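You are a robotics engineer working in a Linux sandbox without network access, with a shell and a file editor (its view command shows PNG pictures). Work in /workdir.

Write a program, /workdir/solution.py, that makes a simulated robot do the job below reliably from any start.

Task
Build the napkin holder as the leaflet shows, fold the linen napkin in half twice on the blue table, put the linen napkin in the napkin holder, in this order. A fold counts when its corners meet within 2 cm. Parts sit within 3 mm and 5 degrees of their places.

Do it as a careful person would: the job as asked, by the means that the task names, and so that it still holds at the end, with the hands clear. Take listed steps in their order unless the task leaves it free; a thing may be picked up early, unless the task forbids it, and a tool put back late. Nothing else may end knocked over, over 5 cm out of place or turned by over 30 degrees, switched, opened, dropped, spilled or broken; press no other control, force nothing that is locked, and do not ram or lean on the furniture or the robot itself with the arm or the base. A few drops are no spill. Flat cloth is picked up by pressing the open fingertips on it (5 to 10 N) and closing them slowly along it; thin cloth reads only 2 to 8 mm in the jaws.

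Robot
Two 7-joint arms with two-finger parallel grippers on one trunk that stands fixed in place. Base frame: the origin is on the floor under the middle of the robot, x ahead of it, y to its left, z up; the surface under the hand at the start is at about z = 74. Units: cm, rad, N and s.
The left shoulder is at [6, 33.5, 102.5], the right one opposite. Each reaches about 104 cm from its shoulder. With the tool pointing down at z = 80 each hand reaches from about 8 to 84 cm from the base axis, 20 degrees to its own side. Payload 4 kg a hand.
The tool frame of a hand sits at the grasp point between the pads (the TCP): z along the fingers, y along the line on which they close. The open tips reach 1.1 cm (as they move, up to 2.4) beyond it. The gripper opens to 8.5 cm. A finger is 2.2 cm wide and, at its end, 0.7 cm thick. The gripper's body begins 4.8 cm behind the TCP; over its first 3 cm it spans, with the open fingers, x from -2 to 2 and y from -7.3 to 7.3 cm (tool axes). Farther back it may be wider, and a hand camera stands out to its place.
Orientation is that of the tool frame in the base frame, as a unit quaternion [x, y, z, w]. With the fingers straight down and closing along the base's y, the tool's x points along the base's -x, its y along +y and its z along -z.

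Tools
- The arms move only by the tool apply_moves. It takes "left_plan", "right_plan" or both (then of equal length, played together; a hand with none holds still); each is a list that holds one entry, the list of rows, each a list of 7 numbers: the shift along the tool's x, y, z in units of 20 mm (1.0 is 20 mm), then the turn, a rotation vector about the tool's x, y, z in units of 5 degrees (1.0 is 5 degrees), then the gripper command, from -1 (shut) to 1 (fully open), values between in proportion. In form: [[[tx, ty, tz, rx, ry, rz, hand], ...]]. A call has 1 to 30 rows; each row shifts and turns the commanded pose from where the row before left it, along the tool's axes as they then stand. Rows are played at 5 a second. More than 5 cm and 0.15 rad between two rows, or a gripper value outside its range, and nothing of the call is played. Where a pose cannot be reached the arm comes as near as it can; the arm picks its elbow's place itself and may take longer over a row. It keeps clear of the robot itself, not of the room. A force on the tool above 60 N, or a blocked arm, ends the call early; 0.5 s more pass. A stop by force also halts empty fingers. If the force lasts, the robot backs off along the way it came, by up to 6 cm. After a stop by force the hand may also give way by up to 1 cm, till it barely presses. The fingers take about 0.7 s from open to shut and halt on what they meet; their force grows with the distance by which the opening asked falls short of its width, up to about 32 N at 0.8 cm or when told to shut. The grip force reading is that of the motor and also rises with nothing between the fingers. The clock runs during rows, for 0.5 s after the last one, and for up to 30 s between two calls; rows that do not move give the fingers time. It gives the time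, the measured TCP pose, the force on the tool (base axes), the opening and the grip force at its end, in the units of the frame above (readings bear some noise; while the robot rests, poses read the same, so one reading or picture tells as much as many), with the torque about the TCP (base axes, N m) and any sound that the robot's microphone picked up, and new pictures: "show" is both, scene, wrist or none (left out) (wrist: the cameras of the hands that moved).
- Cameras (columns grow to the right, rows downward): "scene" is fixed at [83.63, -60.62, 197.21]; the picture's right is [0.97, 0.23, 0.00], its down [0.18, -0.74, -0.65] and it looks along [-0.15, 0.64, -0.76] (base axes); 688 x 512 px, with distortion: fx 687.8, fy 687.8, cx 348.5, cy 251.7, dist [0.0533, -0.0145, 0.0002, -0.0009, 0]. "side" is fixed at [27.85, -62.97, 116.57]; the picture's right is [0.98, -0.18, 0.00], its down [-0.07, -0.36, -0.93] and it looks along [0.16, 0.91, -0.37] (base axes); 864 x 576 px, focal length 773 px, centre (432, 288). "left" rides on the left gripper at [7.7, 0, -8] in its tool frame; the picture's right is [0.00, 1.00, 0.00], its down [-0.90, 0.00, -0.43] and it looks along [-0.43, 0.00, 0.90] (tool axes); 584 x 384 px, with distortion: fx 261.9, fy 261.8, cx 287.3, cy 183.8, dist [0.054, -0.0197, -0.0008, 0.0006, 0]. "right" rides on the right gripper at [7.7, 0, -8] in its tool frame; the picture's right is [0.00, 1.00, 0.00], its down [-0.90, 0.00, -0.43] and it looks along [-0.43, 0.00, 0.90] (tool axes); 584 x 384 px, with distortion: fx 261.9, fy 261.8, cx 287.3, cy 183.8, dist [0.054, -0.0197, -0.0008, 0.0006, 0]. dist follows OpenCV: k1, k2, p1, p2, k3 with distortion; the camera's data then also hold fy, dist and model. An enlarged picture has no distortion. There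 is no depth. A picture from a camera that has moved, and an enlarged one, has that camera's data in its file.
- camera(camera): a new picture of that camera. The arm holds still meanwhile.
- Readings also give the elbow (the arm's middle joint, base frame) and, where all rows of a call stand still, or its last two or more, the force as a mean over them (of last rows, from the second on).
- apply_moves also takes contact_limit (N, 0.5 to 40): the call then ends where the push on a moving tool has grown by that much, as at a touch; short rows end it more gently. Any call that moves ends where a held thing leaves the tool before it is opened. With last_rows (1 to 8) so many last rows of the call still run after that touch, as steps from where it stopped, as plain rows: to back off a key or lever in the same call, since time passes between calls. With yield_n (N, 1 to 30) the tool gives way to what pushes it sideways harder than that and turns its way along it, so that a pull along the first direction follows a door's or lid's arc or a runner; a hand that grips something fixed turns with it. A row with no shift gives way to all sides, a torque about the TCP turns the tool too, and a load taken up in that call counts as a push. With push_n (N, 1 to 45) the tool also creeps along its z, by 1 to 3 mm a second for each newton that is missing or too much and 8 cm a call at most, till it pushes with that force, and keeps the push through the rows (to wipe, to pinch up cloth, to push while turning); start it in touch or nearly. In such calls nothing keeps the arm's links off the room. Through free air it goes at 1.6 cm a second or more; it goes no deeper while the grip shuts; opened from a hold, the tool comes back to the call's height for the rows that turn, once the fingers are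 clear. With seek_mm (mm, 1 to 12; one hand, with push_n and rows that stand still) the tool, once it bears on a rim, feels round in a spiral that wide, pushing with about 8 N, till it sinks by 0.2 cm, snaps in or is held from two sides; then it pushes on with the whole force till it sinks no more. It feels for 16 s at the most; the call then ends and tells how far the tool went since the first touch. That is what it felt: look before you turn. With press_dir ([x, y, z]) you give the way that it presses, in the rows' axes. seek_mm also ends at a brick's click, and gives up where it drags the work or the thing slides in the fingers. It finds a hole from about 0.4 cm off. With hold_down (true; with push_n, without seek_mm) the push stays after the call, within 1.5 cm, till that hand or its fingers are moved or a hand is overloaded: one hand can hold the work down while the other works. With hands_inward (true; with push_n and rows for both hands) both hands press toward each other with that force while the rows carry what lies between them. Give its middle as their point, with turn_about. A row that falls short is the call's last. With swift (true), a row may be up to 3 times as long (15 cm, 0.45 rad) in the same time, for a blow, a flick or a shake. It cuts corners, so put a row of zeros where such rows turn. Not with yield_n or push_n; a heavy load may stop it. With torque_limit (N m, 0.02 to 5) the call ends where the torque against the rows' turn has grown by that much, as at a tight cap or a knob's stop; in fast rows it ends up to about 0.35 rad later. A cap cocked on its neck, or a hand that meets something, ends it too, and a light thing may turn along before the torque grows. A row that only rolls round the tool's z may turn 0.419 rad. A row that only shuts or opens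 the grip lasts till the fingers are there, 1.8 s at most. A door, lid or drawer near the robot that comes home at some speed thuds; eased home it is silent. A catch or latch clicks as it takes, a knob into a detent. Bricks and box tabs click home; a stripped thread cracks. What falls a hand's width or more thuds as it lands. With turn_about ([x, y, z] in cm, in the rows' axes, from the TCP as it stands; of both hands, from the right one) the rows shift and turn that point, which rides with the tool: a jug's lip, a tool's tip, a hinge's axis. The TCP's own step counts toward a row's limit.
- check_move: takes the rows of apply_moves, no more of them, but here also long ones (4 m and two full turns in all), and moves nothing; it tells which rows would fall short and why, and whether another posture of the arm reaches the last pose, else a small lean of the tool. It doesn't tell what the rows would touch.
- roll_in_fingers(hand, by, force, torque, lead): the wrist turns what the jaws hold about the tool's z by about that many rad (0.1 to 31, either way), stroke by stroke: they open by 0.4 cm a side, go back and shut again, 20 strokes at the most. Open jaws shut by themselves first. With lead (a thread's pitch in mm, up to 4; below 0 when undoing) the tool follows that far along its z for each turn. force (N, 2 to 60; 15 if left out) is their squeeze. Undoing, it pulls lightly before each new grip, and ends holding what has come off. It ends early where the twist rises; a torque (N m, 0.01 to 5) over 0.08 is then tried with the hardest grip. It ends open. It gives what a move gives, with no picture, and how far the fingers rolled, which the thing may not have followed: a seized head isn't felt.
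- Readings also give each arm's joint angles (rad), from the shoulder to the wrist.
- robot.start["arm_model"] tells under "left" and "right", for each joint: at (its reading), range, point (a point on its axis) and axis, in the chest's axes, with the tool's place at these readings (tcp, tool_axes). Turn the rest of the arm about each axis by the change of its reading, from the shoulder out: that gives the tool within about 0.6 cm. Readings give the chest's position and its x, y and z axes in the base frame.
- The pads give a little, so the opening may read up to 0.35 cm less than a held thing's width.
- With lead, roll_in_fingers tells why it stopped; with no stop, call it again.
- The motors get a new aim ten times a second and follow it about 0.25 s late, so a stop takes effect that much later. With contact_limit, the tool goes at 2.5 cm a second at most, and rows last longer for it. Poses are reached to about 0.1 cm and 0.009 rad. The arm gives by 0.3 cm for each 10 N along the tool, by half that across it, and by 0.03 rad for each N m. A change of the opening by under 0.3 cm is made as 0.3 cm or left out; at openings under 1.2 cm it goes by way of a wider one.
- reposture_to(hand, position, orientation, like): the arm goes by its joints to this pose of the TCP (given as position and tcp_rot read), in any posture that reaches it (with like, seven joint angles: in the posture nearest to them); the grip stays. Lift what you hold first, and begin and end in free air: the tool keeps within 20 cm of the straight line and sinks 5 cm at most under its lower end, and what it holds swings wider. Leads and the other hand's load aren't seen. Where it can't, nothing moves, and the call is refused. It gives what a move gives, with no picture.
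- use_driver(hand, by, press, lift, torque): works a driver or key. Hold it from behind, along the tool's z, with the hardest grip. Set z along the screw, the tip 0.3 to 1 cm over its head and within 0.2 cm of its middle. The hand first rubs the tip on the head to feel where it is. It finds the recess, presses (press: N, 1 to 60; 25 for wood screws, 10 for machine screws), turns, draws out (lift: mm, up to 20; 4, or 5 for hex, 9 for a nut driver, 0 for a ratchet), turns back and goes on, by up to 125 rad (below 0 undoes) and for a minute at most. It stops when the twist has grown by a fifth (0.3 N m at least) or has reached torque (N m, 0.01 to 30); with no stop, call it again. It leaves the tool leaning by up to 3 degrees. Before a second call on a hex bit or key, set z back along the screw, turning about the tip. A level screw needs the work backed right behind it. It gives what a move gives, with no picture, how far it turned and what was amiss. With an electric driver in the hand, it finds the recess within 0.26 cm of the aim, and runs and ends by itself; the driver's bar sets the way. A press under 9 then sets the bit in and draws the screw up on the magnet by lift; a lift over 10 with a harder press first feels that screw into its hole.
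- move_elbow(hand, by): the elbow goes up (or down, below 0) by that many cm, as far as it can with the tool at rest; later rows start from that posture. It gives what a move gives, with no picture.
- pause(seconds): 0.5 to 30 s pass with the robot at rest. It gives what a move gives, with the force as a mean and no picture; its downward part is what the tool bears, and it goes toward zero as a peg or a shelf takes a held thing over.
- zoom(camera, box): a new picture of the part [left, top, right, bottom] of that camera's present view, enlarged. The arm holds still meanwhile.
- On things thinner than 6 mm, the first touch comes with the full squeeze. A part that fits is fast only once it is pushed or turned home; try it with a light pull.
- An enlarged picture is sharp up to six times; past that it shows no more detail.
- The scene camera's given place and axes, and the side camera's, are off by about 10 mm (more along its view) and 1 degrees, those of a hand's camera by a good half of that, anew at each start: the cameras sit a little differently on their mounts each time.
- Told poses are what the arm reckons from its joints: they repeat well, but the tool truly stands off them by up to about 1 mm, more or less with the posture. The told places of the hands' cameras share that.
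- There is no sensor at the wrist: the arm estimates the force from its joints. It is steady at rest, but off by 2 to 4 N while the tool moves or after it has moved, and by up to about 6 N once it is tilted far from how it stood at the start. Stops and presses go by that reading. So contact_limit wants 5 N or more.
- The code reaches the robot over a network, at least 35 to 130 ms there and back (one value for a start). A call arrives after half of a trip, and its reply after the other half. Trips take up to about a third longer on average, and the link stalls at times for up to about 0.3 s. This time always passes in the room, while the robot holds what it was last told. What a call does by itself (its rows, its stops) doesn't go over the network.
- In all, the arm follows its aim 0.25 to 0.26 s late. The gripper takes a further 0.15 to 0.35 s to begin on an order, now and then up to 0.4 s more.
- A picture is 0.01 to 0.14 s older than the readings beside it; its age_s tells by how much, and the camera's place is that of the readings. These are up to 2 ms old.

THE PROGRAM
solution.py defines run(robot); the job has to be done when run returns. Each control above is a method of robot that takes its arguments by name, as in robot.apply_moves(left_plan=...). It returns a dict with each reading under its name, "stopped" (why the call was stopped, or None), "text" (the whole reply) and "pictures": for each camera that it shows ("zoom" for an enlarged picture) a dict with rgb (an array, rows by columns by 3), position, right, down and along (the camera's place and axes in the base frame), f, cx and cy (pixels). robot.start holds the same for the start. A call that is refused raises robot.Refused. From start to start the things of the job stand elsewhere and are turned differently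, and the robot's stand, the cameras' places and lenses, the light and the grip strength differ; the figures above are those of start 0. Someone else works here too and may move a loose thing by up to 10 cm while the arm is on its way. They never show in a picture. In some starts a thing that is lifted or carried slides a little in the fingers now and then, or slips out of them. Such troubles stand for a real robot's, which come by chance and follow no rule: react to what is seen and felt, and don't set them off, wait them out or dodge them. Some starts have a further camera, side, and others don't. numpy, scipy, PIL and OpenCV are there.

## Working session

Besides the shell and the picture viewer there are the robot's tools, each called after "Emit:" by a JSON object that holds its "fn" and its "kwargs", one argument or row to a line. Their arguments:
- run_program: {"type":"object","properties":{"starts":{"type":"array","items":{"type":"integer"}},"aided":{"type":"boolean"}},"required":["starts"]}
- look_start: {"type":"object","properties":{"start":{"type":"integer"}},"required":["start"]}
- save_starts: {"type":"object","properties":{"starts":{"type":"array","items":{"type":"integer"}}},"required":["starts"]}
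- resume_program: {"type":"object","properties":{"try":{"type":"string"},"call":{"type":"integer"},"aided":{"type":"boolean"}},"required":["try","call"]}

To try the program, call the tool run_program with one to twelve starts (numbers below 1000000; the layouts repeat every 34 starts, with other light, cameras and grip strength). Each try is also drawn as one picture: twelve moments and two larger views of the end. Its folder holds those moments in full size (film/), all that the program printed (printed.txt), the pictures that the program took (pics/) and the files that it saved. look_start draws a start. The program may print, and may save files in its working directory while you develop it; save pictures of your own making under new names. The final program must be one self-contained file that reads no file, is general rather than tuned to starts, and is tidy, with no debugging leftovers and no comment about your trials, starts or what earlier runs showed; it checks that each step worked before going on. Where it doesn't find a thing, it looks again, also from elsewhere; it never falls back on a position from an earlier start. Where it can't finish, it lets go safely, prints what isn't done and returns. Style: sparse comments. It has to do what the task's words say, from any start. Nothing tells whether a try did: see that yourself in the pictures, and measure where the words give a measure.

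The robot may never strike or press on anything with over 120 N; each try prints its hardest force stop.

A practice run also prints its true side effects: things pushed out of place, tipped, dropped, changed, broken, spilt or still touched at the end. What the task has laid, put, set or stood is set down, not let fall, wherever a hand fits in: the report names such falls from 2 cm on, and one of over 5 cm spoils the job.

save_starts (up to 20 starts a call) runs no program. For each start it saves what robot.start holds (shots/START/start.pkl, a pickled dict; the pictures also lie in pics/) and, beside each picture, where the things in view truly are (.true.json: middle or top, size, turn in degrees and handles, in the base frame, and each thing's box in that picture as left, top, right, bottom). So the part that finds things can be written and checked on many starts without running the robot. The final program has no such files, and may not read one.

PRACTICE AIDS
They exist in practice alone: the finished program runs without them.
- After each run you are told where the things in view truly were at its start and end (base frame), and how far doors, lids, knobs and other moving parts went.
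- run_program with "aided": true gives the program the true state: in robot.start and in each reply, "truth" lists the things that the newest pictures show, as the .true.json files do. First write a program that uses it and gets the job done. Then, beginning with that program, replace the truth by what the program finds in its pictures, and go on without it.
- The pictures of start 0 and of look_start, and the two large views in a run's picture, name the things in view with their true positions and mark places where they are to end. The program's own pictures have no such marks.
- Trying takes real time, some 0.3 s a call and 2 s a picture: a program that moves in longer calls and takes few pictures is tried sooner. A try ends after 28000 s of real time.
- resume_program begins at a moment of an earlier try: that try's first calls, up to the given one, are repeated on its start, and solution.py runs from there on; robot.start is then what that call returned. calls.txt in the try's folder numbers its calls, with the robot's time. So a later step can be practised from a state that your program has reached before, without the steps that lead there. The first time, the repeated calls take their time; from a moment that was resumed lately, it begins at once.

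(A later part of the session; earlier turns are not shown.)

```bash
cd /workdir && sed -n 1095,1480p solution.py
```

```text
                self.nudge(box)
            if done and plan[-1].up == 2:
                self.builder.loose.append(plan[-1].upright())
            if not (done and tip_over and plan[-1].up == 0):
                return
            box = plan[-1]


SIDE, DOG_EAR, UNSEEN, PATIENCE = 35.5, 0.9, (0.75, 0.75), 2600
X, Y = np.eye(2)


def tip_of(arm):
    return arm.p + arm.R[:, 2] * tip_reach(arm.opening)


def tip_pose(arm, tip, yaw, lean=(0.0, 0.0), way=None):
    """The pose with the shut fingertips at tip, leaning as given and then this way as far as the reach requires."""
    tip = np.asarray(tip, float)
    way = heading(arm.bearing(tip)) if way is None else way
    for a in sorted(np.arange(-25, 65) * 0.02, key=abs):
        R = down(yaw, np.asarray(lean) + way * a)
        p = tip - R[:, 2] * tip_reach(0)
        if -43 < arm.stretch(p, R) < -1 and arm.bend(p, R) < 1.9:
            break
    return p, R


def within(arm, p, R):
    """The pose, drawn back towards the shoulder as far as the reach requires."""
    return p - at(heading(arm.plane(p, R)), 0) * 1.1 * max(arm.stretch(p, R) + 0.7, 0), R


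def raised(arm, z):
    return within(arm, at(arm.p, max(arm.p[2], z)), arm.R)


def apart(one, other):
    """Roughly the gap between two hands in these poses."""
    balls = np.array([(0, 0, 0, 2.5), (0, 4, -6, 3.3), (0, -4, -6, 3.3), (7.7, 0, -9, 4), (0, 0, -14, 5.5), (0, 0, -22, 6), (0, 0, -31, 6.5), (0, 0, -40, 6.5)])
    a, b = (p + balls[:, :3] @ R.T for p, R in (one, other))
    return (np.linalg.norm(a[:, None] - b, axis=2) - balls[:, 3] - balls[:, 3:]).min()


def pinch_pose(arm, spot, yaw, width, least=0.0):
    """Open fingertips on the spot; the hand leans about the line on which they close, so that both touch."""
    outward = heading(yaw) @ heading(arm.bearing(spot))
    way = heading(yaw) * np.sign(outward) if abs(outward) > 0.4 or least else heading(arm.bearing(spot))
    R = tip_pose(arm, spot, yaw, way * least, way)[1]
    low_edge = at(R[:2, 0] * np.clip(-R[2, 0] * 8, -1, 1), -1.1 * abs(R[2, 0]) - (width / 2 + 0.5) * abs(R[2, 1]))
    return spot - low_edge - R[:, 2] * tip_reach(width), R


def jaw_pose(point, R, width, finger=1):
    """The pose with the pad of the lower (1) or the upper (-1) fingertip at this point."""
    return point + R[:, 1] * np.sign(R[2, 1]) * finger * width / 2 - R[:, 2] * tip_reach(width), R


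def overhead(arm, centre, height, yaw=-QUARTER, lean=(0.0, 0.0)):
    """The pose from which the hand's camera has this point of the table in the middle of its free field."""
    for a in np.arange(0, 0.8, 0.02):
        R = down(yaw, lean + heading(arm.bearing(centre)) * a)
        ray = R @ [-0.25, 0, 0.99]
        p = at(centre, TABLE) + ray * height / ray[2] - R @ [7.7, 0, -8]
        if arm.stretch(p, R) < -1:
            break
    return p, R


def doubt(near, far, skew):
    """How much speaks against folding now, from the curls of the near and far corners (right, left) and the shear."""
    return np.maximum(np.r_[near, far, -skew] - (0.75, 1.0, 1.2, 0.6, -0.1), 0) @ (1.5, 0.5, 0.5, 3, 1)


def yellow(view):
    """From -1 to 1: the napkin against the blue top."""
    warm = (view.warm - np.interp(view.light, (480, 700), (0.14, 0.03))) / 0.05
    return np.clip(np.minimum(warm, (view.tint - 10) / 5), -1, 1).astype(np.float32)


def lemon(view):
    """From -1 to 1: the napkin against wood, which is redder."""
    hue = view.colour ** 2 @ [-1, 3, -2] / (view.light + 12)
    return np.clip((hue - np.interp(view.light, (600, 720), (0.28, 0.14))) / 0.05, -1, 1).astype(np.float32)


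class Outline:
    """The napkin's outline on a level plane, anticlockwise in steps of STEP."""
    STEP = 0.2

    def __init__(self, grid, mask, known):
        contours, _ = cv2.findContours(mask.astype(np.uint8), cv2.RETR_EXTERNAL, cv2.CHAIN_APPROX_NONE)
        line = max(contours, key=cv2.contourArea)[:, 0, ::-1] * grid.cell + grid.lo
        line = ndimage.gaussian_filter1d(line, 1.0, axis=0, mode="wrap")
        area = cv2.contourArea(line.astype(np.float32), True)
        line = np.vstack([line, line[:1]])[::1 if area > 0 else -1]
        run = np.r_[0, np.cumsum(np.linalg.norm(np.diff(line, axis=0), axis=1))]
        self.points = np.stack([np.interp(np.arange(0, run[-1], self.STEP), run, c) for c in line.T], 1)
        self.area, self.centre = abs(area), grid.xy[mask].mean(0)
        self.seen = grid.value(grid.grown(~known, 0.45), self.points, 1) < 0.5

    def along(self, k, by):
        return self.points[(k + np.round(np.asarray(by) / self.STEP).astype(int)) % len(self.points)]

    def inward(self, k):
        return perp(unit(self.along(k, 1.2) - self.along(k, -1.2)))

    def straight(self, k, sense, slack=0.35):
        """How far the outline runs straight from point k, and in which direction."""
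        for length in np.arange(2.0, 40, 0.4):
            line = self.along(k, sense * np.arange(0.8, length + 0.5, self.STEP))
            way = unit(line[-1] - line[0])
            if np.abs((line - line[0]) @ perp(way)).max() > slack or not self.seen[(k + sense * int(length / self.STEP)) % len(self.seen)]:
                break
        return length, unit(self.along(k, sense * min(length, 8)) - self.along(k, sense * 0.8))

    def corners(self):
        """Convex corners as (score, index); a square one that stands out between straight hems scores most."""
        ahead, behind = (np.roll(self.points, -s * 12, 0) - self.points for s in (1, -1))
        bend = wrap(np.arctan2(*ahead.T[::-1]) - np.arctan2(*-behind.T[::-1]))
        found = []
        for k in np.flatnonzero((bend == ndimage.maximum_filter1d(bend, 21, mode="wrap")) & (bend > 0.7) & self.seen):
            (a, one), (b, other) = self.straight(k, 1), self.straight(k, -1)
            found.append((min(a, b, 7) + 0.3 * min(max(a, b), 12) - 6 * abs(one @ other) + 0.4 * dist(self.points[k], self.centre), k))
        return sorted(found, reverse=True)

    def dog_ear(self, k):
        """Where the hems beside point k would meet, the way inward from there, and how much is missing."""
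        hems = [self.along(k, sense * np.arange(5.5, 13, self.STEP)) for sense in (1, -1)]
        one, other = (unit(hem[-12:].mean(0) - hem[:12].mean(0)) for hem in hems)
        bowed = max(np.ptp(hem @ perp(way)) for hem, way in zip(hems, (one, other)))
        if abs(one @ other) > 0.2 or bowed > 0.7:
            return self.points[k], self.inward(k), 0.0
        corner = hems[0].mean(0) + one * np.linalg.solve(np.c_[one, -other], hems[1].mean(0) - hems[0].mean(0))[0]
        return corner, unit(one + other), np.linalg.norm(self.points - corner, axis=1).min()

    def near_corners(self):
        return [int(np.argmax(self.points @ (-1, side))) for side in (-0.8, 0.8)]

    def hem(self, through, way, half=2.0):
        """Where the outline crosses the line through a point, going this way."""
        d = self.points - through
        along = (d @ way)[(np.abs(d @ perp(way)) < half) & (d @ way > 0)]
        if not len(along):
            raise Mishap("the napkin does not lie where it should")
        return through + way * np.median(along[along > along.max() - 2.5])

    def notches(self):
        """How far the outline stays from the corners of the enclosing rectangle, the left ones first."""
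        corners = cv2.boxPoints(cv2.minAreaRect(self.points.astype(np.float32)))
        return np.array([np.linalg.norm(self.points - c, axis=1).min() for c in corners[np.argsort(-corners[:, 1])]])

    def frame(self, way):
        """The middle, the axis nearest to this way and the two extents of the enclosing rectangle."""
        centre, _, degrees = cv2.minAreaRect(self.points.astype(np.float32))
        axis = spun(way, wrap(math.radians(degrees) - angle_of(way), QUARTER))
        return np.array(centre), axis, np.ptp(self.points @ axis), np.ptp(self.points @ perp(axis))


class Folder:
    """Spreads the napkin, folds it twice and lays it in the holder, with both hands."""

    def __init__(self, builder):
        self.builder, self.rig, self.room = builder, builder.rig, builder.room
        self.left, self.right = self.hands = self.rig.left, self.rig.right
        self.near, self.span, self.beside, self.misses, self.holds = self.room.near, SIDE - 2.6, 2.25, 0, {}
        self.grid = Grid((self.near - 2, -22), (self.near + 56, 104), 0.15)
        self.outside = max(self.near - 7, 21)
        self.where = np.array([self.near + 19, 76.0])
        self.lay_out()

    def lay_out(self):
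        """Shares out the table around the holder, as it now stands."""
        builder, room, grid = self.builder, self.room, self.grid
        self.base, self.solids = builder.base, [builder.base] + builder.seated() + builder.loose
        self.table = (room.grid.value(room.top, grid.xy) > 0.5) & ~grid.fill(self.base.footprint(), 0.5)
        self.lane = self.find_lane()
        self.track = max(self.lane + 1, min(self.lane + 6, math.sqrt(88.6 ** 2 - (self.near + 27.3) ** 2) - 33.5))
        self.parked = at(self.base.centre[:2] - (5, 5), 100), down(-2.2)

    def clearance(self, pose, width=0.0, leaflet=True):
        points = hand_points(*pose, width, dense=True)
        return min([self.room.leaflet_gap(points).min()] * leaflet + [s.gap(points).min() for s in self.solids])

    def find_lane(self):
        """The least y of the napkin's right hem that the leaning right hand allows."""
        for y in np.arange(self.base.footprint()[:, 1].max() + 3, 44, 0.5):
            poses = [self.drawn(y + 1)[self.right], self.hold((self.near + 3, y + 2), 0, 1.6, 0.3)[self.right],
                     pinch_pose(self.right, np.array([self.near + 20, y + 1, TABLE]), -QUARTER, 3.8, 0.3), self.edge_pose(self.right, y, -4, 1)]
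            if min(self.clearance(pose, 3.8, False) for pose in poses) > 0.9:
                break
        return float(y)

    def hold(self, start, angle, height, back=0.0, splay=(0.0, 0.3)):
        """Both hands on a line from the right fingertips at start; back swings the tips against the way of laying."""
        u = heading(angle)
        return {self.left: tip_pose(self.left, at(start + u * self.span, TABLE + height), angle - math.pi, perp(u) * back - u * splay[0]),
                self.right: tip_pose(self.right, at(start, TABLE + height), angle - math.pi, perp(u) * back + u * splay[1])}

    def drawn(self, y):
        """Both hands far out and low over the table, at the end of a draw."""
        start = np.array([self.near + 33.3, y])
        return {**self.hold(start, QUARTER, 2.2, -0.2), self.right: tip_pose(self.right, at(start, TABLE + 2.2), self.right.bearing(start) - math.pi + 0.15)}

    def across(self, y, path, back=0.0):
        """Stations for both hands, side by side, from pairs of the distance from the near edge and the height."""
        return [self.hold(np.array([max(self.near + d, self.outside), y]), QUARTER, height, back) for d, height in path]

    def carry(self, stations, step=3.0):
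        arms = list(stations[0])
        stopped = self.rig.move({arm: [s[arm] for s in stations] for arm in arms}, step)
        if stopped or min(arm.opening for arm in arms) < 0.05 or max(dist(arm.p, stations[-1][arm][0]) for arm in arms) > 3:
            raise Mishap("the napkin was not carried as planned")

    def take_up_line(self, slack=0.0):
        """Notes the distance between the pinches; gives the line that they lie on."""
        start, end = tip_of(self.right)[:2], tip_of(self.left)[:2]
        self.span = dist(start, end) - slack
        return start, angle_of(end - start)

    def see(self, height=42, spread=8.0, park=True):
        """The outline of the napkin, looked for around where it should be."""
        left, right, grid = self.left, self.right, self.grid
        lowest, seen = np.ones(grid.xy.shape[:2], np.float32), np.zeros(grid.xy.shape[:2], bool)
        spots = [self.where + Y * s for s in sorted({-spread, spread}, key=lambda s: abs(self.where[1] + s - left.p[1]))]
        spares = [np.array([self.near + 20, y]) for y in (self.lane + 10, self.lane + 35, 88)]
        left.width = 8.5
        for k in range(7):
            goals = {left: [raised(left, 86), overhead(left, spots.pop(0), height)]}
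            if park and k == 0:
                goals[right] = [raised(right, 88), self.parked]
            self.rig.move(goals)
            view = left.look()
            layer, ok = grid.seen(view, yellow(view), TABLE + 0.15)
            lowest, seen = np.where(ok, np.minimum(lowest, layer), lowest), seen | ok
            if spots:
                continue
            mask = largest(grid.grown(grid.grown((lowest > 0) & seen & self.table, -0.6), 0.6))
            mask = grid.grown(mask, 0.6) & (lowest > 0) & seen & self.table
            beyond = grid.grown(mask, 0.6) & self.table & ~seen
            if mask.sum() * grid.cell ** 2 < 60:
                if not spares:
                    break
                spots = [spares.pop(0)]
            elif beyond.sum() > 20 and k < 5 and park:
                spots = [np.median(grid.xy[beyond], 0)]
            else:
                outline = Outline(grid, mask, seen & self.table)
                self.where = outline.centre
                return outline
        raise Trouble("the napkin was not found on the table")

    def gather(self, poses, width, drift):
        """Presses the open fingertips on the cloth and closes them slowly; the hands drift meanwhile."""
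        rig, n = self.rig, math.ceil(width / 0.9)
        rig.move({a: [(p + UP * 0.6, R), (p + UP * 0.3, R)] for a, (p, R) in poses.items()}, step=0.7)
        rig.play({a: [(a.p, a.R, width)] * 5 for a in poses}, push_n=8)
        shares = np.clip(np.arange(n + 4) / n, 0, 1)
        widths = width * (1 - shares)
        # The tips reach farther as they close, so the hand backs off in step.
        backs = [0.8 * (tip_reach(w) - tip_reach(width)) for w in widths]
        rig.play({a: [(a.p + drift * t - a.R[:, 2] * b, a.R, w) for t, b, w in zip(shares, backs, widths[1:])] for a in poses}, push_n=8)

    def pinch(self, poses, width, drift=np.zeros(3)):
        rig = self.rig
        for arm in poses:
            arm.width = width
        rig.move({a: [raised(a, 86), within(a, at(p, 86.5), R), (p + UP * 2.5, R)] for a, (p, R) in poses.items()})
        if max(dist(a.p, p + UP * 2.5) for a, (p, R) in poses.items()) > 0.8:
            raise Mishap("the hands did not reach the napkin")
        self.gather(poses, width, drift)
        if min(a.opening for a in poses) < 0.05:
            raise Mishap("a pinch came up empty")

    def test_grip(self, arms):
        self.carry([{a: within(a, a.p + UP * 3, a.R) for a in arms}], 1.5)

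    def let_go(self, arms, width=4.0):
        self.rig.play({a: [(a.p, a.R, w) for w in (width / 2, width, width, width)] for a in arms})
        self.rig.move({a: [(a.p - a.R[:, 2] * 6, None), within(a, a.p - a.R[:, 2] * 8 + UP * 8 - at(X, 0) * 6, a.R)] for a in arms}, step=3)

    def move_aside(self):
        """Lifts the crumpled napkin off whatever it covers, and lays it down farther to the left."""
        left = self.left
        outline = self.see(park=False)
        spot = at(outline.centre + Y * 2, TABLE)
        goal = np.array([self.near + 17, spot[1] + (7 if spot[1] < 86 else -18), TABLE])
        try:
            self.pinch({left: pinch_pose(left, spot, -QUARTER, 5)}, 5)
            self.carry([{left: tip_pose(left, tip, -QUARTER)} for tip in (spot + (0, 2, 14), goal + (0, 2, 14), goal + UP * 3)], 2)
        except Mishap as mishap:
            print("Moving the napkin aside:", mishap)
        self.let_go([left], 6)

    def lowest_corner(self, plumb):
        """The lowest point of the hanging napkin, from two places of the right hand's camera."""
        right, lines = self.right, []
        way = heading(right.bearing(plumb))
        right.width = 8.5
        for side in (5, -5):
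            right.go(at(plumb - way * 15 + perp(way) * side, 96), down(angle_of(way) - math.pi, way * 1.15))
            self.rig.call("pause", seconds=1.0)
            view = right.look()
            cloth = np.argwhere(cv2.morphologyEx(((yellow(view) > 0) & (view.free > 0)).astype(np.uint8), cv2.MORPH_OPEN, np.ones((3, 3))))
            ground = view.ground(cloth[:, ::-1], TABLE)
            over_table = self.grid.value(self.grid.grown(self.table, -2.0) & (self.grid.xy[..., 0] < self.room.foot[0] - 3), ground) > 0.5
            mask = np.zeros(view.free.shape, bool)
            mask[tuple(cloth[over_table].T)] = True
            if mask.sum() < 300:
                return None
            rays = view.rays(np.argwhere(largest(mask))[:, ::-1])
            rays /= np.linalg.norm(rays, axis=1, keepdims=True)
            lines.append((view.pos, unit(rays[np.argsort(rays[:, 2] / (rays[:, :2] @ way))[:8]].mean(0))))
        across = [np.eye(3) - np.outer(d, d) for _, d in lines]
        tip = np.linalg.solve(sum(across), sum(m @ p for m, (p, _) in zip(across, lines)))
        return tip if np.linalg.norm(across[0] @ (tip - lines[0][0])) < 1.2 and dist(tip[:2], plumb) < 13 else None

    def inset(self):
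        """How far inside a hem to pinch: both fingertips on the cloth, and deeper after a miss."""
        return 2.2 + 0.6 * (self.misses % 3)

    def hang(self, outline, plumb):
        """Lifts the napkin by a hem near a corner."""
        left = self.left
        options = []
        for score, k in outline.corners() or [(0, int(np.argmax(outline.seen)))]:
            for sense in (1, -1):
                run = outline.straight(k, sense)[0]
                j = (k + sense * int(np.clip(run - 1.5, 6.5, 8.5) / Outline.STEP)) % len(outline.points)
                spot = at(outline.points[j] + outline.inward(j) * self.inset(), TABLE)
                for yaw in angle_of(outline.inward(j)) + np.array([QUARTER, -QUARTER]):
                    pose = pinch_pose(left, spot, yaw, 3.4)
                    if outline.seen[j] and self.clearance(pose, 3.4) > 0.8 and left.stretch(*pose) < 0:
                        options.append((score + 0.3 * min(run, 11) + 0.5 * min(left.wrist_room(*pose), 2), yaw, pose))
        if not options:
            raise Trouble("the napkin lies out of reach")
        _, yaw, pose = sorted(options, key=lambda o: -o[0])[2 * self.misses % len(options)]
        self.pinch({left: pose}, 3.4)
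        self.test_grip([left])
        self.carry([{left: tip_pose(left, at(tip_of(left), 88), yaw)}, {left: tip_pose(left, at((tip_of(left)[:2] + plumb) / 2, 112), -QUARTER)},
                    {left: tip_pose(left, at(plumb, 122), -QUARTER)}], 3.5)

    def catch_corner(self, plumb):
        """Takes the lowest corner of the hanging napkin with the right hand."""
        left, right = self.left, self.right
        for z in (133, 125, 117, 130, 121, 109):
            self.carry([{left: tip_pose(left, at(plumb, z), -QUARTER)}])
            tip = self.lowest_corner(plumb)
            if tip is None:
                continue
            if tip[2] < 86:
                self.carry([{left: tip_pose(left, tip_of(left) + UP * (86 - tip[2]), -QUARTER)}], 1.5)
                tip = at(tip, 86)
            way = heading(right.bearing(tip))
            R = down(angle_of(way) - math.pi, way * 1.35)
            p = tip + UP * 2.0 - R[:, 2] * 0.4
            right.via([(p - R[:, 2] * 7, R), (p, R)], step=2)
            right.grip(0, rows=4)
            right.grip(0)
            if right.opening > 0.05:
                self.span = 0.97 * dist(tip_of(left), tip + UP * 2.0)
                return
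            right.go(p - R[:, 2] * 8, width=8.5)
        raise Mishap("the napkin's lowest corner was not caught")

    def tauten(self, reach=SIDE - 2.5):
        """Moves the left hand outward until the hem between the hands pulls."""
        if self.span < reach - 1.5:
            pulled = self.left.go(self.left.p + at(Y, 0) * (reach - self.span), step=0.4, contact_limit=7)
            self.take_up_line(1.2 if pulled else 0)

    def draw(self, y):
        """Draws the hanging napkin over the table's near edge, so that it lies out behind the hands."""
        self.carry(self.across(y, ((5, 39), (-7, 38), (-7, 19), (5, 11))), 3.4)
        self.carry(self.across(y, ((23, 9),)) + [self.drawn(y)], 2.4)
        self.where = np.array([self.near + 19, y + SIDE / 2 - 1])

    def corner_pinch(self, arm, corner, along, inward):
        return pinch_pose(arm, at(corner + along * 1.3 + inward * self.inset(), TABLE), angle_of(inward) - QUARTER, 3.4)

    def shake_out(self, outline):
        """Gets two neighbouring corners of a crumpled napkin into the hands, and draws it out."""
        left, right = self.left, self.right
        plumb = np.array([self.near + 12, 53.0])
        self.hang(outline, plumb)
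        self.catch_corner(plumb)
```

```bash
cd /workdir && sed -n 1480,1873p solution.py
```

```text
        self.catch_corner(plumb)
        self.draw(self.track + 2)
        self.let_go([left], 3.5)
        self.where = np.array([self.near + 12, self.track + 24])
        outline, held = self.see(40, 0, park=False), tip_of(right)[:2]
        # The first corner along the outline has no cloth lying on its hem.
        first, poses = np.argmin(np.linalg.norm(outline.points - held, axis=1)), []
        for k in sorted((k for _, k in outline.corners()), key=lambda k: (first - k) % len(outline.points)):
            corner, along = outline.points[k], outline.straight(k, 1)[1]
            p, R = self.corner_pinch(left, corner, along, perp(along))
            if 23 < dist(corner, held) < 38 and corner[0] < held[0] - 9 and corner[1] > held[1] + 6:
                poses += [(p, R)] * bool(min(apart((p + UP * z, R), (right.p, right.R)) for z in (0, 10)) > 3)
        ends = self.near_ends(outline)
        if not poses or ends and dist(*outline.points[ends]) > 30 and outline.points[ends, 0].max() < held[0] - 9:
            return self.let_go([right])
        self.pinch({left: poses[0]}, 3.4)
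        self.test_grip([left])
        start, angle = self.take_up_line()
        self.carry([{arm: within(arm, at(arm.p, 88), arm.R) for arm in self.hands},
                    self.hold(np.array([self.near + 19, self.track]), (angle + QUARTER) / 2, 26)] + self.across(self.track, ((10, 36),)))
        self.tauten()
        self.draw(self.track)
        self.let_go(self.hands)

    def near_ends(self, outline):
        """The two near corners of the outline, if both hands can take them."""
        ends = outline.near_corners()
        right, left = outline.points[ends]
        if 15 < dist(right, left) < 44 and left[1] - right[1] > 12:
            poses = self.end_pinches(outline, ends)
            if apart(*poses.values()) > 1 and all(self.clearance(pose, 3.4) > 0.3 and -pose[1][2, 2] > 0.6 for pose in poses.values()):
                return ends
        return None

    def end_pinches(self, outline, ends):
        u, poses = unit(np.diff(outline.points[ends], axis=0)[0]), {}
        for arm, k in zip((self.right, self.left), ends):
            inward = unit(unit(outline.along(k, 3) - outline.points[k]) + unit(outline.along(k, -3) - outline.points[k]) + outline.inward(k))
            spot = outline.points[k] + inward * 1.8 - perp(u) * (self.inset() - 1.2)
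            corner, diagonal, missing = outline.dog_ear(k)
            if missing > DOG_EAR:
                # A pinch on a creased corner would crease it more.
                spot = corner + u * np.sign(u @ diagonal) * 5 - perp(u) * self.inset()
            poses[arm] = pinch_pose(arm, at(spot, TABLE), QUARTER + np.clip(angle_of(u) - QUARTER, -0.5, 0.5) - math.pi, 3.4)
        return poses

    def smooth(self, outline):
        """Strokes dog-ears at the near corners open with the shut fingertips and presses them flat; tells whether there were any."""
        left, found = self.left, False
        for corner, inward, missing in map(outline.dog_ear, outline.near_corners()):
            poses = [tip_pose(left, at(corner + inward * d, TABLE + h), angle_of(inward) - QUARTER, -inward * 0.5)
                     for d, h in ((7, 10), (7, 2), (5.5, 0.45), (1.2, 0.45))]
            if missing > DOG_EAR and corner[0] > self.near and min(map(self.clearance, poses)) > 0.8:
                left.width, found = 0, True
                left.via([raised(left, 86)] + poses[:2])
                left.via(poses[2:], step=0.8)
                left.push(8, rows=8)
                left.go(left.p + UP * 4, step=1.5)
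        return found

    def curls(self, outline):
        """How far the near right and left corners curl up: seen from outside and low, so much of them seems to be missing."""
        corners, curls = outline.points[outline.near_corners()], []
        looks = {self.right: overhead(self.right, corners[0] + (4, 3), 21, -math.pi, (0.2, 0.7)),
                 self.left: overhead(self.left, corners[1] + (3, -3), 21, -0.8, heading(-0.8) * 0.5)}
        self.left.width = self.right.width = 8.5
        self.rig.move({arm: [raised(arm, 88), pose] for arm, pose in looks.items()})
        for arm, corner in zip(looks, corners):
            view = arm.look()
            layer, seen = self.grid.seen(view, yellow(view), TABLE + 0.15)
            cloth = (layer > 0) & seen & self.table & self.grid.fill(outline.points, 2)
            if cloth.sum() * self.grid.cell ** 2 < 60:
                raise Mishap("the napkin does not lie where it should")
            part = Outline(self.grid, largest(cloth), seen)
            curls.append(part.dog_ear(np.argmin(np.linalg.norm(part.points - corner, axis=1)))[2])
        return np.array(curls)

    def draw_again(self, outline, ends):
        self.pinch(self.end_pinches(outline, ends), 3.4)
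        self.test_grip(self.hands)
        start, angle = self.take_up_line()
        self.carry([self.hold(start + X * 2, angle, 12)] + self.across(self.track, ((10, 34),)))
        if max(outline.dog_ear(k)[2] for k in ends) <= DOG_EAR:
            self.tauten()
        self.draw(self.track)
        self.let_go(self.hands)

    def middles(self, outline, ends):
        """The cloth's shear and the middles of the side hems, if all lies flat but for the far hem, which a draw leaves turned over."""
        corners, hems = [], []
        for k, sense in zip(ends, (1, -1)):
            corner, inward, missing = outline.dog_ear(k)
            start = (k + sense * 12 * (missing > DOG_EAR)) % len(outline.points)
            if missing > 1.55 or outline.straight(start, sense, 0.7)[0] < 24:
                return None
            corners.append(corner + inward * 0.35 if missing > DOG_EAR else outline.points[k])
            hems.append(outline.along(start, sense * np.arange(0, 22, Outline.STEP)))

        def halfway(shift):
            return [hem[np.argmin(np.abs(np.linalg.norm(hem - corner, axis=1) - SIDE / 2 + 0.1 - shift * side))]
                    for hem, corner, side in zip(hems, corners, (1, -1))]
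        right, left = halfway(0)
        skew, widths = dist(corners[0], left) - dist(corners[1], right), np.array([dist(right, left), dist(*corners)])
        square = abs(skew) < 1.6 and np.abs(widths - SIDE + 0.2).max() < 0.8 and abs(angle_of(left - right) - QUARTER) < 0.25
        if square and self.clearance(self.hem_pinches(right, left)[self.right], 3.8, False) > 0:
            # A slanted crease makes up for the shear in the cloth.
            return skew, halfway(np.clip(0.35 * skew - 0.15, -0.45, 0.25))
        return None

    def release(self, ahead, steps):
        """Opens the fingers while they move on, so that the tuft falls forward."""
        self.rig.play({a: [(*within(a, a.p + at(ahead * d, 0), a.R), w) for d, w in steps] for a in self.hands})
        self.rig.move({a: [within(a, a.p + at(ahead * 0.8, z), a.R) for z in (3, 12)] for a in self.hands}, step=2)

    def hem_pinches(self, right, left):
        u = unit(left - right)
        yaw = angle_of(u) - math.pi
        return {self.right: pinch_pose(self.right, at(right + u * 1.0, TABLE), yaw, 3.8, 0.15),
                self.left: pinch_pose(self.left, at(left - u * 1.1, TABLE), yaw, 3.8)}

    def fold_once(self, right, left):
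        self.pinch(self.hem_pinches(right, left), 3.8)
        self.test_grip(self.hands)
        start, angle = self.take_up_line(-0.1)
        depth = min(self.room.leaflet_gap(at((self.near, self.lane + dy), TABLE)) for dy in (0, 18)) / 0.81
        end = np.array([self.near + 2 + np.clip((depth - SIDE) / 2, 1, 2.5), self.lane + 4])
        # Close to the trunk the right arm cannot go far to the left without meeting the other.
        run, splay = min(27, 44 + end[0] / 2 - end[1]), (-0.2, 0.3)
        self.carry([self.hold(start, angle, 8), self.hold(start, angle, 20)])
        # The table's edge combs the far hem open.
        self.carry(self.across(self.track, ((-7, 20), (-7, 10), (2, 8), (18, 8)), 0.3))
        self.carry(self.across(self.track, ((19, 22),)) + [self.hold(end + [5, 10], 0.8, 23, 0.1), self.hold(end + Y * run, 0, 22, 0.3, splay)], 2.8)
        # A shallow touchdown keeps the hems from turning under.
        self.carry([self.hold(end + Y * d, 0, h, 0.3, splay) for d, h in ((run, 21), (run - 0.5, 17.4), (13, 13.6), (7, 7), (0, 1.6))], 2)
        self.release(-Y, ((0, 0.5), (0, 1.0), (0.2, 1.4), (0.5, 1.8), (0.8, 2), (1, 2)))
        self.where = end + (self.span / 2, 7)

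    def slide(self, spot, yaw, shift, twist):
        """Shifts and twists the folded napkin under the open left fingertips, which press on this spot."""
        left = self.left
        p, R = pinch_pose(left, at(spot + X * min(shift, 0), TABLE), yaw - math.pi, 8.5)
        p[0] -= min(shift, 0)
        left.width = 8.5
        left.via([raised(left, 86), (at(p, 86), R), (p + UP * 3.5, R)])
        left.go(p + UP * 0.6, step=0.9)
        left.push(9, rows=5)
        shares = np.r_[0, 0, 0, np.linspace(0, 1, 4 + int(max(abs(shift) / 1.2, abs(twist) / 0.085))), 1]
        self.rig.play({left: [(left.p + at(X, 0) * shift * t, turn(UP, twist * t) @ left.R, 8.5) for t in shares]}, push_n=9)
        left.go(left.p + UP * 4)
        self.where = self.where + X * shift

    def take_end(self, outline, length, overhang, depth, thickness):
        """Takes the folded napkin's near end by its faces, in both hands; gives its near and its far left corner."""
        middle, n, extent, _ = outline.frame(X)
        end, oblong = middle - n * length / 2, length > 30
        for overhang in overhang + np.array([0, 0, 0.3, 0.3, -0.2, 0.5]):
            spot = end + n * (overhang + 2)
            shift = self.near + 2 - spot[0]
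            self.slide(spot + X * max(shift, 0), angle_of(n), shift, -angle_of(n))
            outline = self.see(36, 0)
            stations = [np.array([self.near + d, outline.centre[1]]) for d in (2.5, length - overhang - 3)]
            a, b = (outline.hem(station, Y, 1.5) - Y * 0.2 for station in stations)
            n = unit(b - a) if oblong else outline.frame(X)[1]
            far = outline.hem(b - perp(n) * 3.5, n, 2.5) + perp(n) * 3.5 - n * (extent - length) / 2
            corner = np.array([far[0] - n[0] * length, a[1] - n[1] * (2.5 + overhang)])
            width = a[1] - outline.hem(stations[0], -Y, 1.5)[1] - 0.1
            end = corner - perp(n) * width / 2
            over = self.near - corner[0] - np.array([0, n[1] * width])
            if np.abs(over - overhang).max() < 0.45:
                # The cloth draws back a little as it is lifted.
                self.holds = {self.left: (over[0] - self.beside - 0.7, depth), self.right: (over[1] - self.beside - 0.3, width - depth)}
                if self.scoop(corner[1] - depth, corner[1] - width + depth, thickness):
                    return corner, far
        raise Mishap("the napkin's end could not be taken")

    def edge_pose(self, arm, y, height, lean, out=0.0, width=8):
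        """The lower fingertip beside the table's edge; it points at the edge a little, which keeps the knuckles off it."""
        side, yaw, lean, height = (1, -math.pi, lean, height) if arm is self.left else (-1, 0, min(lean, 0.95), max(height, -3.9))
        return jaw_pose(np.array([self.near - self.beside - out, y, TABLE + height]), turn(UP, 0.18 * side) @ down(yaw, -Y * side * lean), width)

    def scoop(self, left_y, right_y, thickness):
        """Brings a finger of each hand up under the overhang and shuts the hands; backs out again if a layer is missing."""
        way = [(4, 14, 0.9, 0.5), (4, 1.5, 1, 0), (4, -4.4, 1, 0), (0, -4.4, 1, 0), (0, -3.4, 1, 0), (0, -1.5, 1, 0.3), (0, 1.2, 1.2, -0.25)]

        def pose(arm, back, *station):
            return self.edge_pose(arm, left_y + back if arm is self.left else right_y - back, *station)

        def move(stations, *pace, **kw):
            return self.rig.move({a: [pose(a, *station) for station in stations] for a in self.hands}, *pace, **kw)

        def jaws(widths):
            self.rig.play({a: [(*pose(a, *way[-1], now), then) for now, then in zip(widths, widths[1:])] for a in self.hands})
        self.left.width = self.right.width = 8
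        move(way[:2])
        for k in range(2, len(way)):
            if move([way[k]], 0.9, 0.06, contact_limit=15):
                self.beside = min(self.beside + 0.15, 2.7)
                break
        else:
            jaws(np.clip(8 - 0.85 * np.arange(14), 0, 8))
            if self.left.opening > thickness and self.right.opening > 0.1:
                return True
            jaws(np.clip(0.85 * np.arange(14), 0, 8))
        move(way[k - 1:0:-1], 1.0, 0.08)
        move(way[:1])
        return False

    def turned(self, corner, yaw, share, leans, offset):
        """Both hands with the held end's left corner at this point, that share of the way through turning it over."""
        left, right, n, roll = self.left, self.right, heading(yaw), math.pi * share
        tips = {a: corner + at(n * math.cos(roll), -math.sin(roll)) * deep - at(perp(n) * side, 0) for a, (deep, side) in self.holds.items()}
        stop = left.plane(*tip_pose(left, tips[left], yaw, -perp(n) * leans[0], n)) - 0.35
        return {left: tip_pose(left, tips[left], min(yaw - math.pi + roll, stop), -perp(n) * leans[0], n),
                right: tip_pose(right, tips[right] + np.array(offset) * share, yaw - roll, perp(n) * leans[1], n)}

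    def drop_flaps(self, arms):
        """Opens the hands, and takes the outer fingers away so that the held hems fall flat."""
        self.rig.play({a: [(a.p, a.R, 1.3)] * 2 for a in arms})
        self.rig.play({a: [(*jaw_pose(tip_of(a), a.R, w, -1), 3.2) for w in (0, 0.6, 1.3, 1.9, 1.9, 1.9)] for a in arms})

    def fold_twice(self, outline):
        left, right = self.hands
        corner, far = self.take_end(outline, SIDE, 3.4, 2.1, 0.175)
        n = unit(far - corner)
        far = far - n * 0.35 + perp(n) * 0.2
        path = ((0.14, 6.5, 0.25), (0.4, 12, 0.5), (0.62, 11.5, 0.7), (0.82, 7.5, 0.87), (0.95, 3.2, 0.97), (1, 1.1, 1))
        # The right hand stays a little high and leans as far as the holder allows, so that it does not drag the lower half.
        for lean in (0.6, 0.5, 0.4, 0.3, 0.2):
            stations = [self.turned(at(corner + (far - corner) * t, TABLE + h), angle_of(n), share, (1.2 - 0.25 * t, 0.95 + (lean - 0.95) * t), (0, 0.5, 1.7))
                        for t, h, share in path]
            if min(self.clearance(station[right], 5.5, False) for station in stations[-3:]) > 1.5:
                break
        self.carry(stations, 2.0)
        # The left hand keeps the corners in place while the right one lets go.
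        self.drop_flaps([right])
        right.via([within(right, right.p - right.R[:, 2] * 5, right.R), within(right, right.p + UP * 12 - at(n + perp(n), 0) * 5, right.R)], step=1.5)
        self.rig.play({left: [(*jaw_pose(tip_of(left), left.R, w), behind) for w, behind in ((0.6, 0.3), (1.2, 0.6), (1.8, 1.3), (2, 2), (2, 2), (2, 2))]})
        left.via([(left.p + at(perp(n) * 3.5, 0.1), None), within(left, left.p + at(perp(n) * 5, 9), left.R)], step=1.2)
        self.where = far - (n + perp(n)) * SIDE / 4

    def lay_in(self, outline):
        """Takes the folded napkin by its corners and trails it over the holder's side onto the base."""
        middle, n, _, _ = outline.frame(X)
        self.slide(middle, -0.8, self.near + 14 - middle[0], QUARTER - angle_of(n))
        outline = self.see(34, 0)
        if outline.notches().max() > 1.52:
            raise Mishap("the napkin's corners do not meet")
        length = outline.frame(X)[2] - 0.6
        corner, _ = self.take_end(outline, length, 3.7, 2.5, 0.265)
        yaw = wrap(self.base.yaw, QUARTER)
        n = heading(yaw)
        side = self.base.centre[:2] + perp(n) * SIDE / 4
        self.carry([self.turned(at(corner + X * d, TABLE + h), 0, share, (1.1, 0.9), (0, 0.7, 0)) for d, h, share in ((3, 9, 0.25), (9, 26, 0.5))], 2.5)
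        path = ((-17.5, 26, 0.5, 0.9), (-17.5, 19.5, 0.5, 0.9), (-11, 17.5, 0.55, 0.9), (-4, 12.5, 0.75, 0.8), (2.5, 8, 0.9, 0.55), (length / 2 - 0.4, 3.4, 1, 0.35))
        self.carry([self.turned(at(side + n * d, TABLE + h), yaw, share, (lean, lean), (0, 0.7, 0)) for d, h, share, lean in path], 2.5)
        self.drop_flaps(self.hands)
        self.rig.move({a: [within(a, a.p + UP * z, a.R) for z in (5, 12)] for a in self.hands}, 1.5)
        self.pat(side + n * (length / 2 + 0.4), yaw)

    def pat(self, corner, yaw):
        """Pats the stacked corners in the holder flat with the open left fingertips, from the inside outward."""
        left, n = self.left, heading(yaw)
        poses = [pinch_pose(left, at(corner - perp(n) * d - n * (d + 4.25), BASE_TOP), yaw - QUARTER, 8.5) for d in (3.2, 2.2, 1.4)]
        self.right.go(*ASIDE)
        left.go(at(poses[0][0], 88), poses[0][1], width=8.5)
        for p, R in poses:
            left.go(p + UP * 4, R)
            left.go(p + UP * 0.9, step=0.9)
            left.push(7, rows=5)
            left.go(left.p + UP * 3.5, step=1.5)

    def put_down(self):
        """Lays whatever the hands hold on the table, and lets go."""
        rig, arms = self.rig, [a for a in self.hands if 0.05 < a.opening < 1.4]
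        if any(tip_of(a)[2] > TABLE + 5 or tip_of(a)[0] < self.near for a in arms):
            if len(arms) == 1:
                idle = self.right if arms == [self.left] else self.left
                idle.go(*within(idle, idle.p - idle.R[:, 2] * 3 + UP * 4, idle.R), width=4)
                idle.via([raised(idle, 90), ASIDE if idle is self.right else tip_pose(idle, (self.near + 14, 82, 100), -QUARTER)])
            self.span = min(dist(tip_of(self.left), tip_of(self.right)), 44)
            rig.move({a: [within(a, a.p + at(X, 1) * max(self.near + 8 - a.p[0], 0), a.R)] for a in arms}, 3)
            for d, height in ((12, 48 if len(arms) == 1 else 38), (15, 22), (22, 3)):
                start = at((self.near + d, self.track + (8 if arms == [self.right] else 22)), TABLE + height)
                poses = self.across(self.track, ((d, height),))[0] if len(arms) == 2 else {arms[0]: tip_pose(arms[0], start, -2.0)}
                rig.move({a: [poses[a]] for a in arms}, 3)
            self.where = np.array([self.near + 16, self.track + 16])
        elif arms:
            rig.move({a: [(a.p + UP * min(0, TABLE + 1.8 - tip_of(a)[2]), None)] for a in arms}, 1.5)
        arms = [a for a in self.hands if a in arms or tip_of(a)[2] < TABLE + 12]
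        if arms:
            self.let_go(arms)

    def look_in_holder(self):
        """Finds the holder again; gives the outline of the napkin if some of it lies there."""
        left, right, grid = self.left, self.right, self.grid
        if left.p[1] < self.base.centre[1] + 36:
            left.via([raised(left, 90), tip_pose(left, (self.near + 14, self.base.centre[1] + 45, 100), -QUARTER)])
        view, _ = self.builder.look_at_holder(right)
        self.lay_out()
        layer, seen = grid.seen(view, lemon(view), BASE_TOP + 0.4)
        cloth = grid.grown(grid.grown((layer > 0) & seen, -0.45), 0.45) & grid.fill(self.base.footprint(), 3)
        if np.sum(cloth & grid.fill(self.base.footprint(), -2.5)) * grid.cell ** 2 < 25:
            return None
        return Outline(grid, largest(cloth), seen)

    def fetch(self, outline):
        """Takes the napkin off the holder and back to the table."""
        left, skew = self.left, wrap(self.base.yaw, QUARTER)
        spots = self.base.points([(x, y, 1.2) for x in np.arange(-8, 8.1) for y in np.arange(-8, 8.1)])
        depths = np.minimum(self.grid.value(self.grid.depth(self.grid.fill(outline.points)), spots), 4.5)
        poses = [(depth, pinch_pose(left, spot, skew - QUARTER, 5)) for depth, spot in zip(depths, spots) if depth > 1]
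        options = [(depth + min(gap, 3), pose) for depth, pose in poses
                   if (gap := min(part.gap(hand_points(*pose, 5, dense=True)).min() for part in self.solids[1:])) > 0.5]
        if options:
            self.right.go(*ASIDE)
            self.pinch({left: sorted(options, key=lambda o: -o[0])[3 * self.misses % len(options)][1]}, 5)
            self.carry([{left: tip_pose(left, at(tip_of(left), 106), -QUARTER)}], 2)
            self.put_down()

    def fold_and_stow(self, middles):
        self.fold_once(*middles)
        outline = self.see(40, 0)
        _, _, length, width = outline.frame(X)
        if not SIDE - 0.6 < length < SIDE + 1.2 or not SIDE / 2 - 0.3 < width < SIDE / 2 + 1.2 or outline.notches()[:2].max() > 1.45:
            raise Mishap("the first fold is not even")
        self.fold_twice(outline)
        outline = self.see(34, 0)
        _, _, length, width = outline.frame(X)
        if not SIDE / 2 - 0.5 < length < SIDE / 2 + 1.1 or width > SIDE / 2 + 1.6 or outline.notches().max() > 1.7:
            raise Mishap("the second fold is not even")
        self.look_in_holder()
        self.right.go(*self.parked)
        self.lay_in(outline)
        outline = self.look_in_holder()
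        if not outline or outline.area < 0.2 * SIDE ** 2 or max(outline.frame(X)[2:]) > SIDE / 2 + 2.3:
            raise Mishap("the napkin does not lie folded in the holder")
        if np.abs((outline.points - self.base.centre[:2]) @ self.base.axes[:2, :2]).max() > SOCKET + 0.6:
            raise Mishap("the napkin lies over the holder's side")

    def spread(self):
        """Draws the napkin out until it lies fit to be folded; gives the middles of its side hems."""
        areas, far, declined = [], UNSEEN, 0
        while self.rig.last["t"] < PATIENCE:
            outline = self.see()
            if outline.area > 0.75 * SIDE ** 2 and self.smooth(outline):
                outline = self.see()
            area = outline.area / SIDE ** 2
            ends = self.near_ends(outline) if area > 0.42 else None
            flat = ends and area > 0.87 and self.middles(outline, ends)
            draws = 1 if area < 0.65 else 2 if max(areas[-2:] + [area]) < 0.87 else 6
            stuck = not flat and len(areas) >= draws and area < areas[-draws] + 0.03
            if ends and not stuck:
                near = self.curls(outline) if area > 0.75 else UNSEEN
                if flat and doubt(near, far, flat[0]) < 0.35 + 0.4 * declined:
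                    return flat[1]
                # A draw turns the napkin over, which swaps its near and far corners and reverses its shear.
                self.draw_again(outline, ends)
                areas, far, declined = areas + [area], near, declined + bool(flat)
            else:
                self.shake_out(outline)
                areas, far, declined = [], UNSEEN, 0
            self.misses = 0
        raise Trouble("the napkin did not come to lie flat")

    def work(self):
        while self.rig.last["t"] < PATIENCE:
            try:
                stray = self.misses and self.look_in_holder()
                if stray:
                    self.fetch(stray)
                return self.fold_and_stow(self.spread())
            except Mishap as mishap:
                print("Starting over:", mishap)
                self.misses += 1
                self.put_down()
        raise Trouble("the napkin did not come to lie evenly folded in the holder")


def run(robot):
    rig = Rig(robot)
    builder, folder = Builder(rig), None
    try:
        builder.build()
        builder.make_room()
        folder = Folder(builder)
        folder.work()
        print("The holder is built, and the napkin lies in it, folded twice.")
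    except Trouble as trouble:
        print(f"Stopped, because {trouble}. Not done:", *["building the holder,"] * (len(builder.filled) < 7), "folding the napkin and putting it in.")
        if builder.holding():
            builder.set_down(builder.origin)
        elif folder:
            folder.put_down()
    rig.move({arm: [raised(arm, 100)] for arm in (rig.left, rig.right)})
```

```bash
cd /workdir && ls -t *.py | head -20 && cat last.py && echo ---- && cat fl.py && echo ---- && cat rl.py && echo ---- && cat lib.py | head -60 && echo ---- && cat t54.py && sed -n 140,148p solution.py && sed -n 225,300p solution.py && sed -n 913,938p solution.py
```

```text
solution_080.py
solution.py
exp_pat2.py
t54.py
t53.py
seqs.py
allv.py
exp_pat.py
recal.py
t52.py
lastw.py
lastv.py
solution_077.py
final.py
e8.py
exp_curl.py
e7.py
t51.py
t50.py
t49.py
import sys,glob,os,cv2
from mont import mont
# last.py run-prefix n cols width [filter]
d=sorted(glob.glob('runs/%s*'%sys.argv[1]))[-1]
f=sorted(glob.glob(d+'/pics/*%s*.png'%(sys.argv[5] if len(sys.argv)>5 else '')),key=lambda s:int(os.path.basename(s).split('_')[0]))[-int(sys.argv[2]):]
mont(f,int(sys.argv[3]),'v/a.jpg',int(sys.argv[4]),[os.path.basename(x) for x in f])
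----
import pickle,cv2,numpy as np
from mont import mont
exec(''.join(open(f'/workdir/src/{n}.py').read() for n in 'base vision parts stray build cloth fold'.split()))
np.set_printoptions(precision=2,suppress=True,linewidth=200,sign=' ')
ROWS=pickle.load(open('folds.pkl','rb'))
def view(r):
    W=r['W']; pic=dict(W['pic']); pic['rgb']=cv2.imread(f"{r['d']}/v{r['v']:03d}.png")[...,::-1]
    return View(pic,W['fix'],W['opening'],W.get('cast') or 0)
def ortho(r,hx,hy,cell=0.08):
    P=r['W']['outline']; c=(P.min(0)+P.max(0))/2
    g=Grid(c-(hx,hy),c+(hx,hy),cell); v=view(r)
    im,ok=g.seen(v,v.rgb[...,::-1].copy(),TABLE+0.2)
    return g,im
def name(r): return f"{r['d'][5:8]}_{r['d'][14:]} v{r['v']}"
----
import sys,re
for d in sys.argv[1:]:
    print('==',d); L=open(f'runs/{d}/log.txt').read().split('\n'); n=0; prev=''
    for l in L:
        n=n+1 if l.startswith('   stray') else 0
        if n>2: continue
        l=re.sub(r'array\(|\)|np.float64\(','',l); l=re.sub(r'(\d\.\d\d)\d+',r'\1',l); l=re.sub(r' +',' ',l); l=re.sub(r' c\d+ ',' ',l)
        if ' parts ' in l: print(l.split('parts')[0],'parts',l.count('21.2['),l.count('2.0['))
        elif 'lifted' in l:
            if 'shift' in prev or prev=='L1': print('   ',l.split('p=')[1].split(' gf')[0]); prev='L1' if 'shift' in prev else ''; continue
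        elif re.search('DROP|stray|TRUE|shift|TEXT|Error|LONG|seen|pinched',l) or 'STOP' in l and 'sank' not in l: print(l[:150])
        elif 'press' in l and abs(float(l.split('press ')[1].split()[0]))>0.25: print(l[:30])
        elif re.search(r'\] (part|base) 0\.[0-5]',l): print(l[:60])
        if 'STOP' not in l and 'TEXT' not in l: prev=l
----
exec(open('src/base.py').read()+open('src/vision.py').read()+open('src/parts.py').read())
import pickle,glob,sys,os
from mont import mont
np.set_printoptions(precision=2,suppress=True,linewidth=200)
def load(d):
    V=pickle.load(open(d+'/views.pkl','rb'))
    for k,v in enumerate(V): v['file']=f'{d}/v{k:03d}.png'
    return V
def view(v,fix=None):
    pic=dict(v['pic']); pic['rgb']=cv2.imread(v['file'])[...,::-1].copy()
    return View(pic,v['fix'] if fix is None else fix,v['opening'])
def draw(im,vw,box,col=(0,255,0)):
    for u in vw.project(box.points(box.outline(vw)[:,0])): cv2.circle(im,tuple(np.round(np.clip(u,-1e3,2e3)*16).astype(int)),20,col,-1,shift=4)
----
import glob,re
rows=[]
for f in sorted(glob.glob('runs/0[67]*/log.txt')):
    if f<'runs/062': continue
    L=open(f).read().split('\n')
    for i,l in enumerate(L):
        if 'stowed area' in l and 'F2' in l:
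            idx=[j for j in range(i) if '] corner' in L[j]]
            tk=lambda j:next((re.search(r'took w (\S+) (\S+)',x).groups() for x in L[j:i] if 'took w' in x),None)
            fl=max(j for j in range(i) if re.search(r'seen .*F1',L[j])) if any(re.search(r'seen .*F1',x) for x in L[:i]) else 0
            rows.append((float(re.search(r'F2 max (\S+)',l)[1]),f[5:-8],tk(fl),tk(idx[-1]),re.search(r'F2 max \S+ (.*) top',l)[1]))
for r in sorted(rows): print(*r)
        return math.acos(at(unit(d[:2]) * math.cos(rise), math.sin(rise)) @ R[:, 2])

    def look(self):
        picture = self.rig.call("camera", camera=self.name)["pictures"][self.name]
        if self.cast is None:
            self.cast = View(picture, self.fix, self.opening).colour_cast()
        return View(picture, self.fix, self.opening, self.cast)

    def unwound(self, p, R):


class View:
    """One picture with its camera; fix is the camera's mounting error (shift, turn) in its own axes."""

    def __init__(self, pic, fix, opening, cast=0.0):
        self.rgb = np.asarray(pic["rgb"])
        self.told = np.array(pic["position"], float), Rot.from_matrix(np.array([pic[k] for k in ("right", "down", "along")], float).T).as_matrix()
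        self.K = np.array([[pic["f"], 0, pic["cx"] - 0.5], [0, pic.get("fy", pic["f"]), pic["cy"] - 0.5], [0, 0, 1]])
        self.lens = np.array(pic.get("dist", np.zeros(5)), float)
        self.mount(fix)
        img = cv2.GaussianBlur(self.rgb.astype(np.float32), (0, 0), 0.7)
        r, g, b = cv2.split(img)
        self.light = r + g + b
        self.shade = np.sqrt(self.light)
        self.tint = r - b
        self.warm = (r - b) / (r + b + 12) - np.interp(self.light, (420, 660), (cast, 0)).astype(np.float32)
        self.colour = np.sqrt(img)
        # Sun bleaches the blue top to white, so bright pixels must be truly warm to count as a thing.
        self.thing = np.clip((self.warm - np.interp(self.light, (420, 660), (-0.08, 0.015))) / np.interp(self.light, (420, 700), (0.06, 0.02)), -1, 1).astype(np.float32)
        self.free = np.ones(r.shape, np.float32)
        self.hide_hand(opening)

    def colour_cast(self):
        """How much warmer than in plain light the blue top looks."""
        warm, seen = Grid((36, 0), (62, 70), 0.5).seen(self, self.warm, TABLE)
        return float(np.clip(np.percentile(warm[seen], 22) + 0.27, 0, 0.15)) if seen.any() else 0.0

    def mount(self, fix):
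        self.pos = self.told[0] + self.told[1] @ fix[:3]
        self.axes = self.told[1] @ Rot.from_rotvec(fix[3:]).as_matrix()

    def pixels(self, X):
        z = np.maximum(X[..., 2], 1e-3)
        x, y = np.clip(X[..., 0] / z, -1.5, 1.5), np.clip(X[..., 1] / z, -1.5, 1.5)
        k1, k2, p1, p2, k3 = self.lens
        s = x * x + y * y
        radial = 1 + s * (k1 + s * (k2 + s * k3))
        u = x * radial + 2 * p1 * x * y + p2 * (s + 2 * x * x)
        v = y * radial + p1 * (s + 2 * y * y) + 2 * p2 * x * y
        return np.stack([u * self.K[0, 0] + self.K[0, 2], v * self.K[1, 1] + self.K[1, 2]], -1)

    def project(self, P):
        return self.pixels((np.asarray(P, float) - self.pos) @ self.axes)

    def rays(self, uv):
        n = cv2.undistortPoints(np.asarray(uv, float).reshape(-1, 1, 2), self.K, self.lens).reshape(-1, 2)
        return np.c_[n, np.ones(len(n))] @ self.axes.T

    def ground(self, uv, z):
        d = self.rays(uv)
        return self.pos + d * ((z - self.pos[2]) / np.minimum(d[:, 2], -1e-3))[:, None]

    def hide_hand(self, opening):
        """Masks the fingers and their links, which the hand's own camera always sees."""
        to_camera = np.array([[0, 1, 0], [-0.903, 0, -0.43], [-0.43, 0, 0.903]])
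        y, tip = opening / 2, tip_reach(opening)
        for side in (1, -1):
            for box in ([(1.3, y - 0.25, tip + 0.3), (1.3, y + 1.0, tip + 0.3), (1.4, y - 0.3, tip - 4), (1.4, y + 1.5, tip - 4)],
                        [(1.7, y - 0.1, tip - 3.4), (1.7, y + 2.0, tip - 3.2), (2.2, y + 3.6, tip - 4.6), (2.2, 8.0, -7.0), (2.2, 0.3, -7.5)]):
                pts = np.array([(s * a, side * b, c) for a, b, c in box for s in (1, -1)])
                uv = self.project(self.told[0] + (pts - [7.7, 0, -8]) @ to_camera.T @ self.told[1].T)
                cv2.fillConvexPoly(self.free, cv2.convexHull(uv.astype(np.int32)), 0)
        self.free = cv2.erode(self.free, np.ones((13, 13), np.uint8))

    def covers(self, box, uv, margin=3):
        hull = cv2.convexHull(self.project(box.corners()).astype(np.float32))
        return np.array([cv2.pointPolygonTest(hull, (float(u), float(v)), True) > -margin for u, v in uv])

    def sample(self, image, uv, outside=0.0):
        uv = np.asarray(uv, np.float32)
        grid = uv if uv.ndim == 3 else uv.reshape(-1, 1, 2)
        out = cv2.remap(image, grid[..., 0], grid[..., 1], cv2.INTER_LINEAR, borderValue=outside)
        return out.reshape(uv.shape[:-1] + image.shape[2:])


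            raise Trouble("the holder was not found again")

    def look_at_holder(self, arm):
        """A view of the holder from above, and whether the holder was found in it."""
        arm.width = 8.5
        for yaw in (-2.2, -1.6, -3.0, -4.2):
            arm.via([raised(arm, 90), overhead(arm, self.base.centre[:2], 40, yaw)])
            view = arm.look()
            if self.find_base([view]):
                return view, True
        return view, False

    def make_room(self):
        """Sets the holder square at the table's right edge, so that the right hand can work beside it."""
        for _ in range(3):
            skew, corners = wrap(self.base.yaw, QUARTER), self.base.footprint()
            room = corners[:, 1].min() - self.room.right + 0.2
            shift = min(corners[:, 1].max() - 17, room)
            if abs(skew) > 0.17 and room > -4:
                lever = heading(skew) * math.copysign(9.4, skew)
                self.slide_base(math.copysign(7.5, skew), [at(spun(lever, a) - lever, a) for a in -skew * np.linspace(0.2, 1, 5)])
            elif shift > 1.5:
                self.slide_base(0, [np.array([0, -shift, -skew * min(1, shift / 4)])])
            else:
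                return
```

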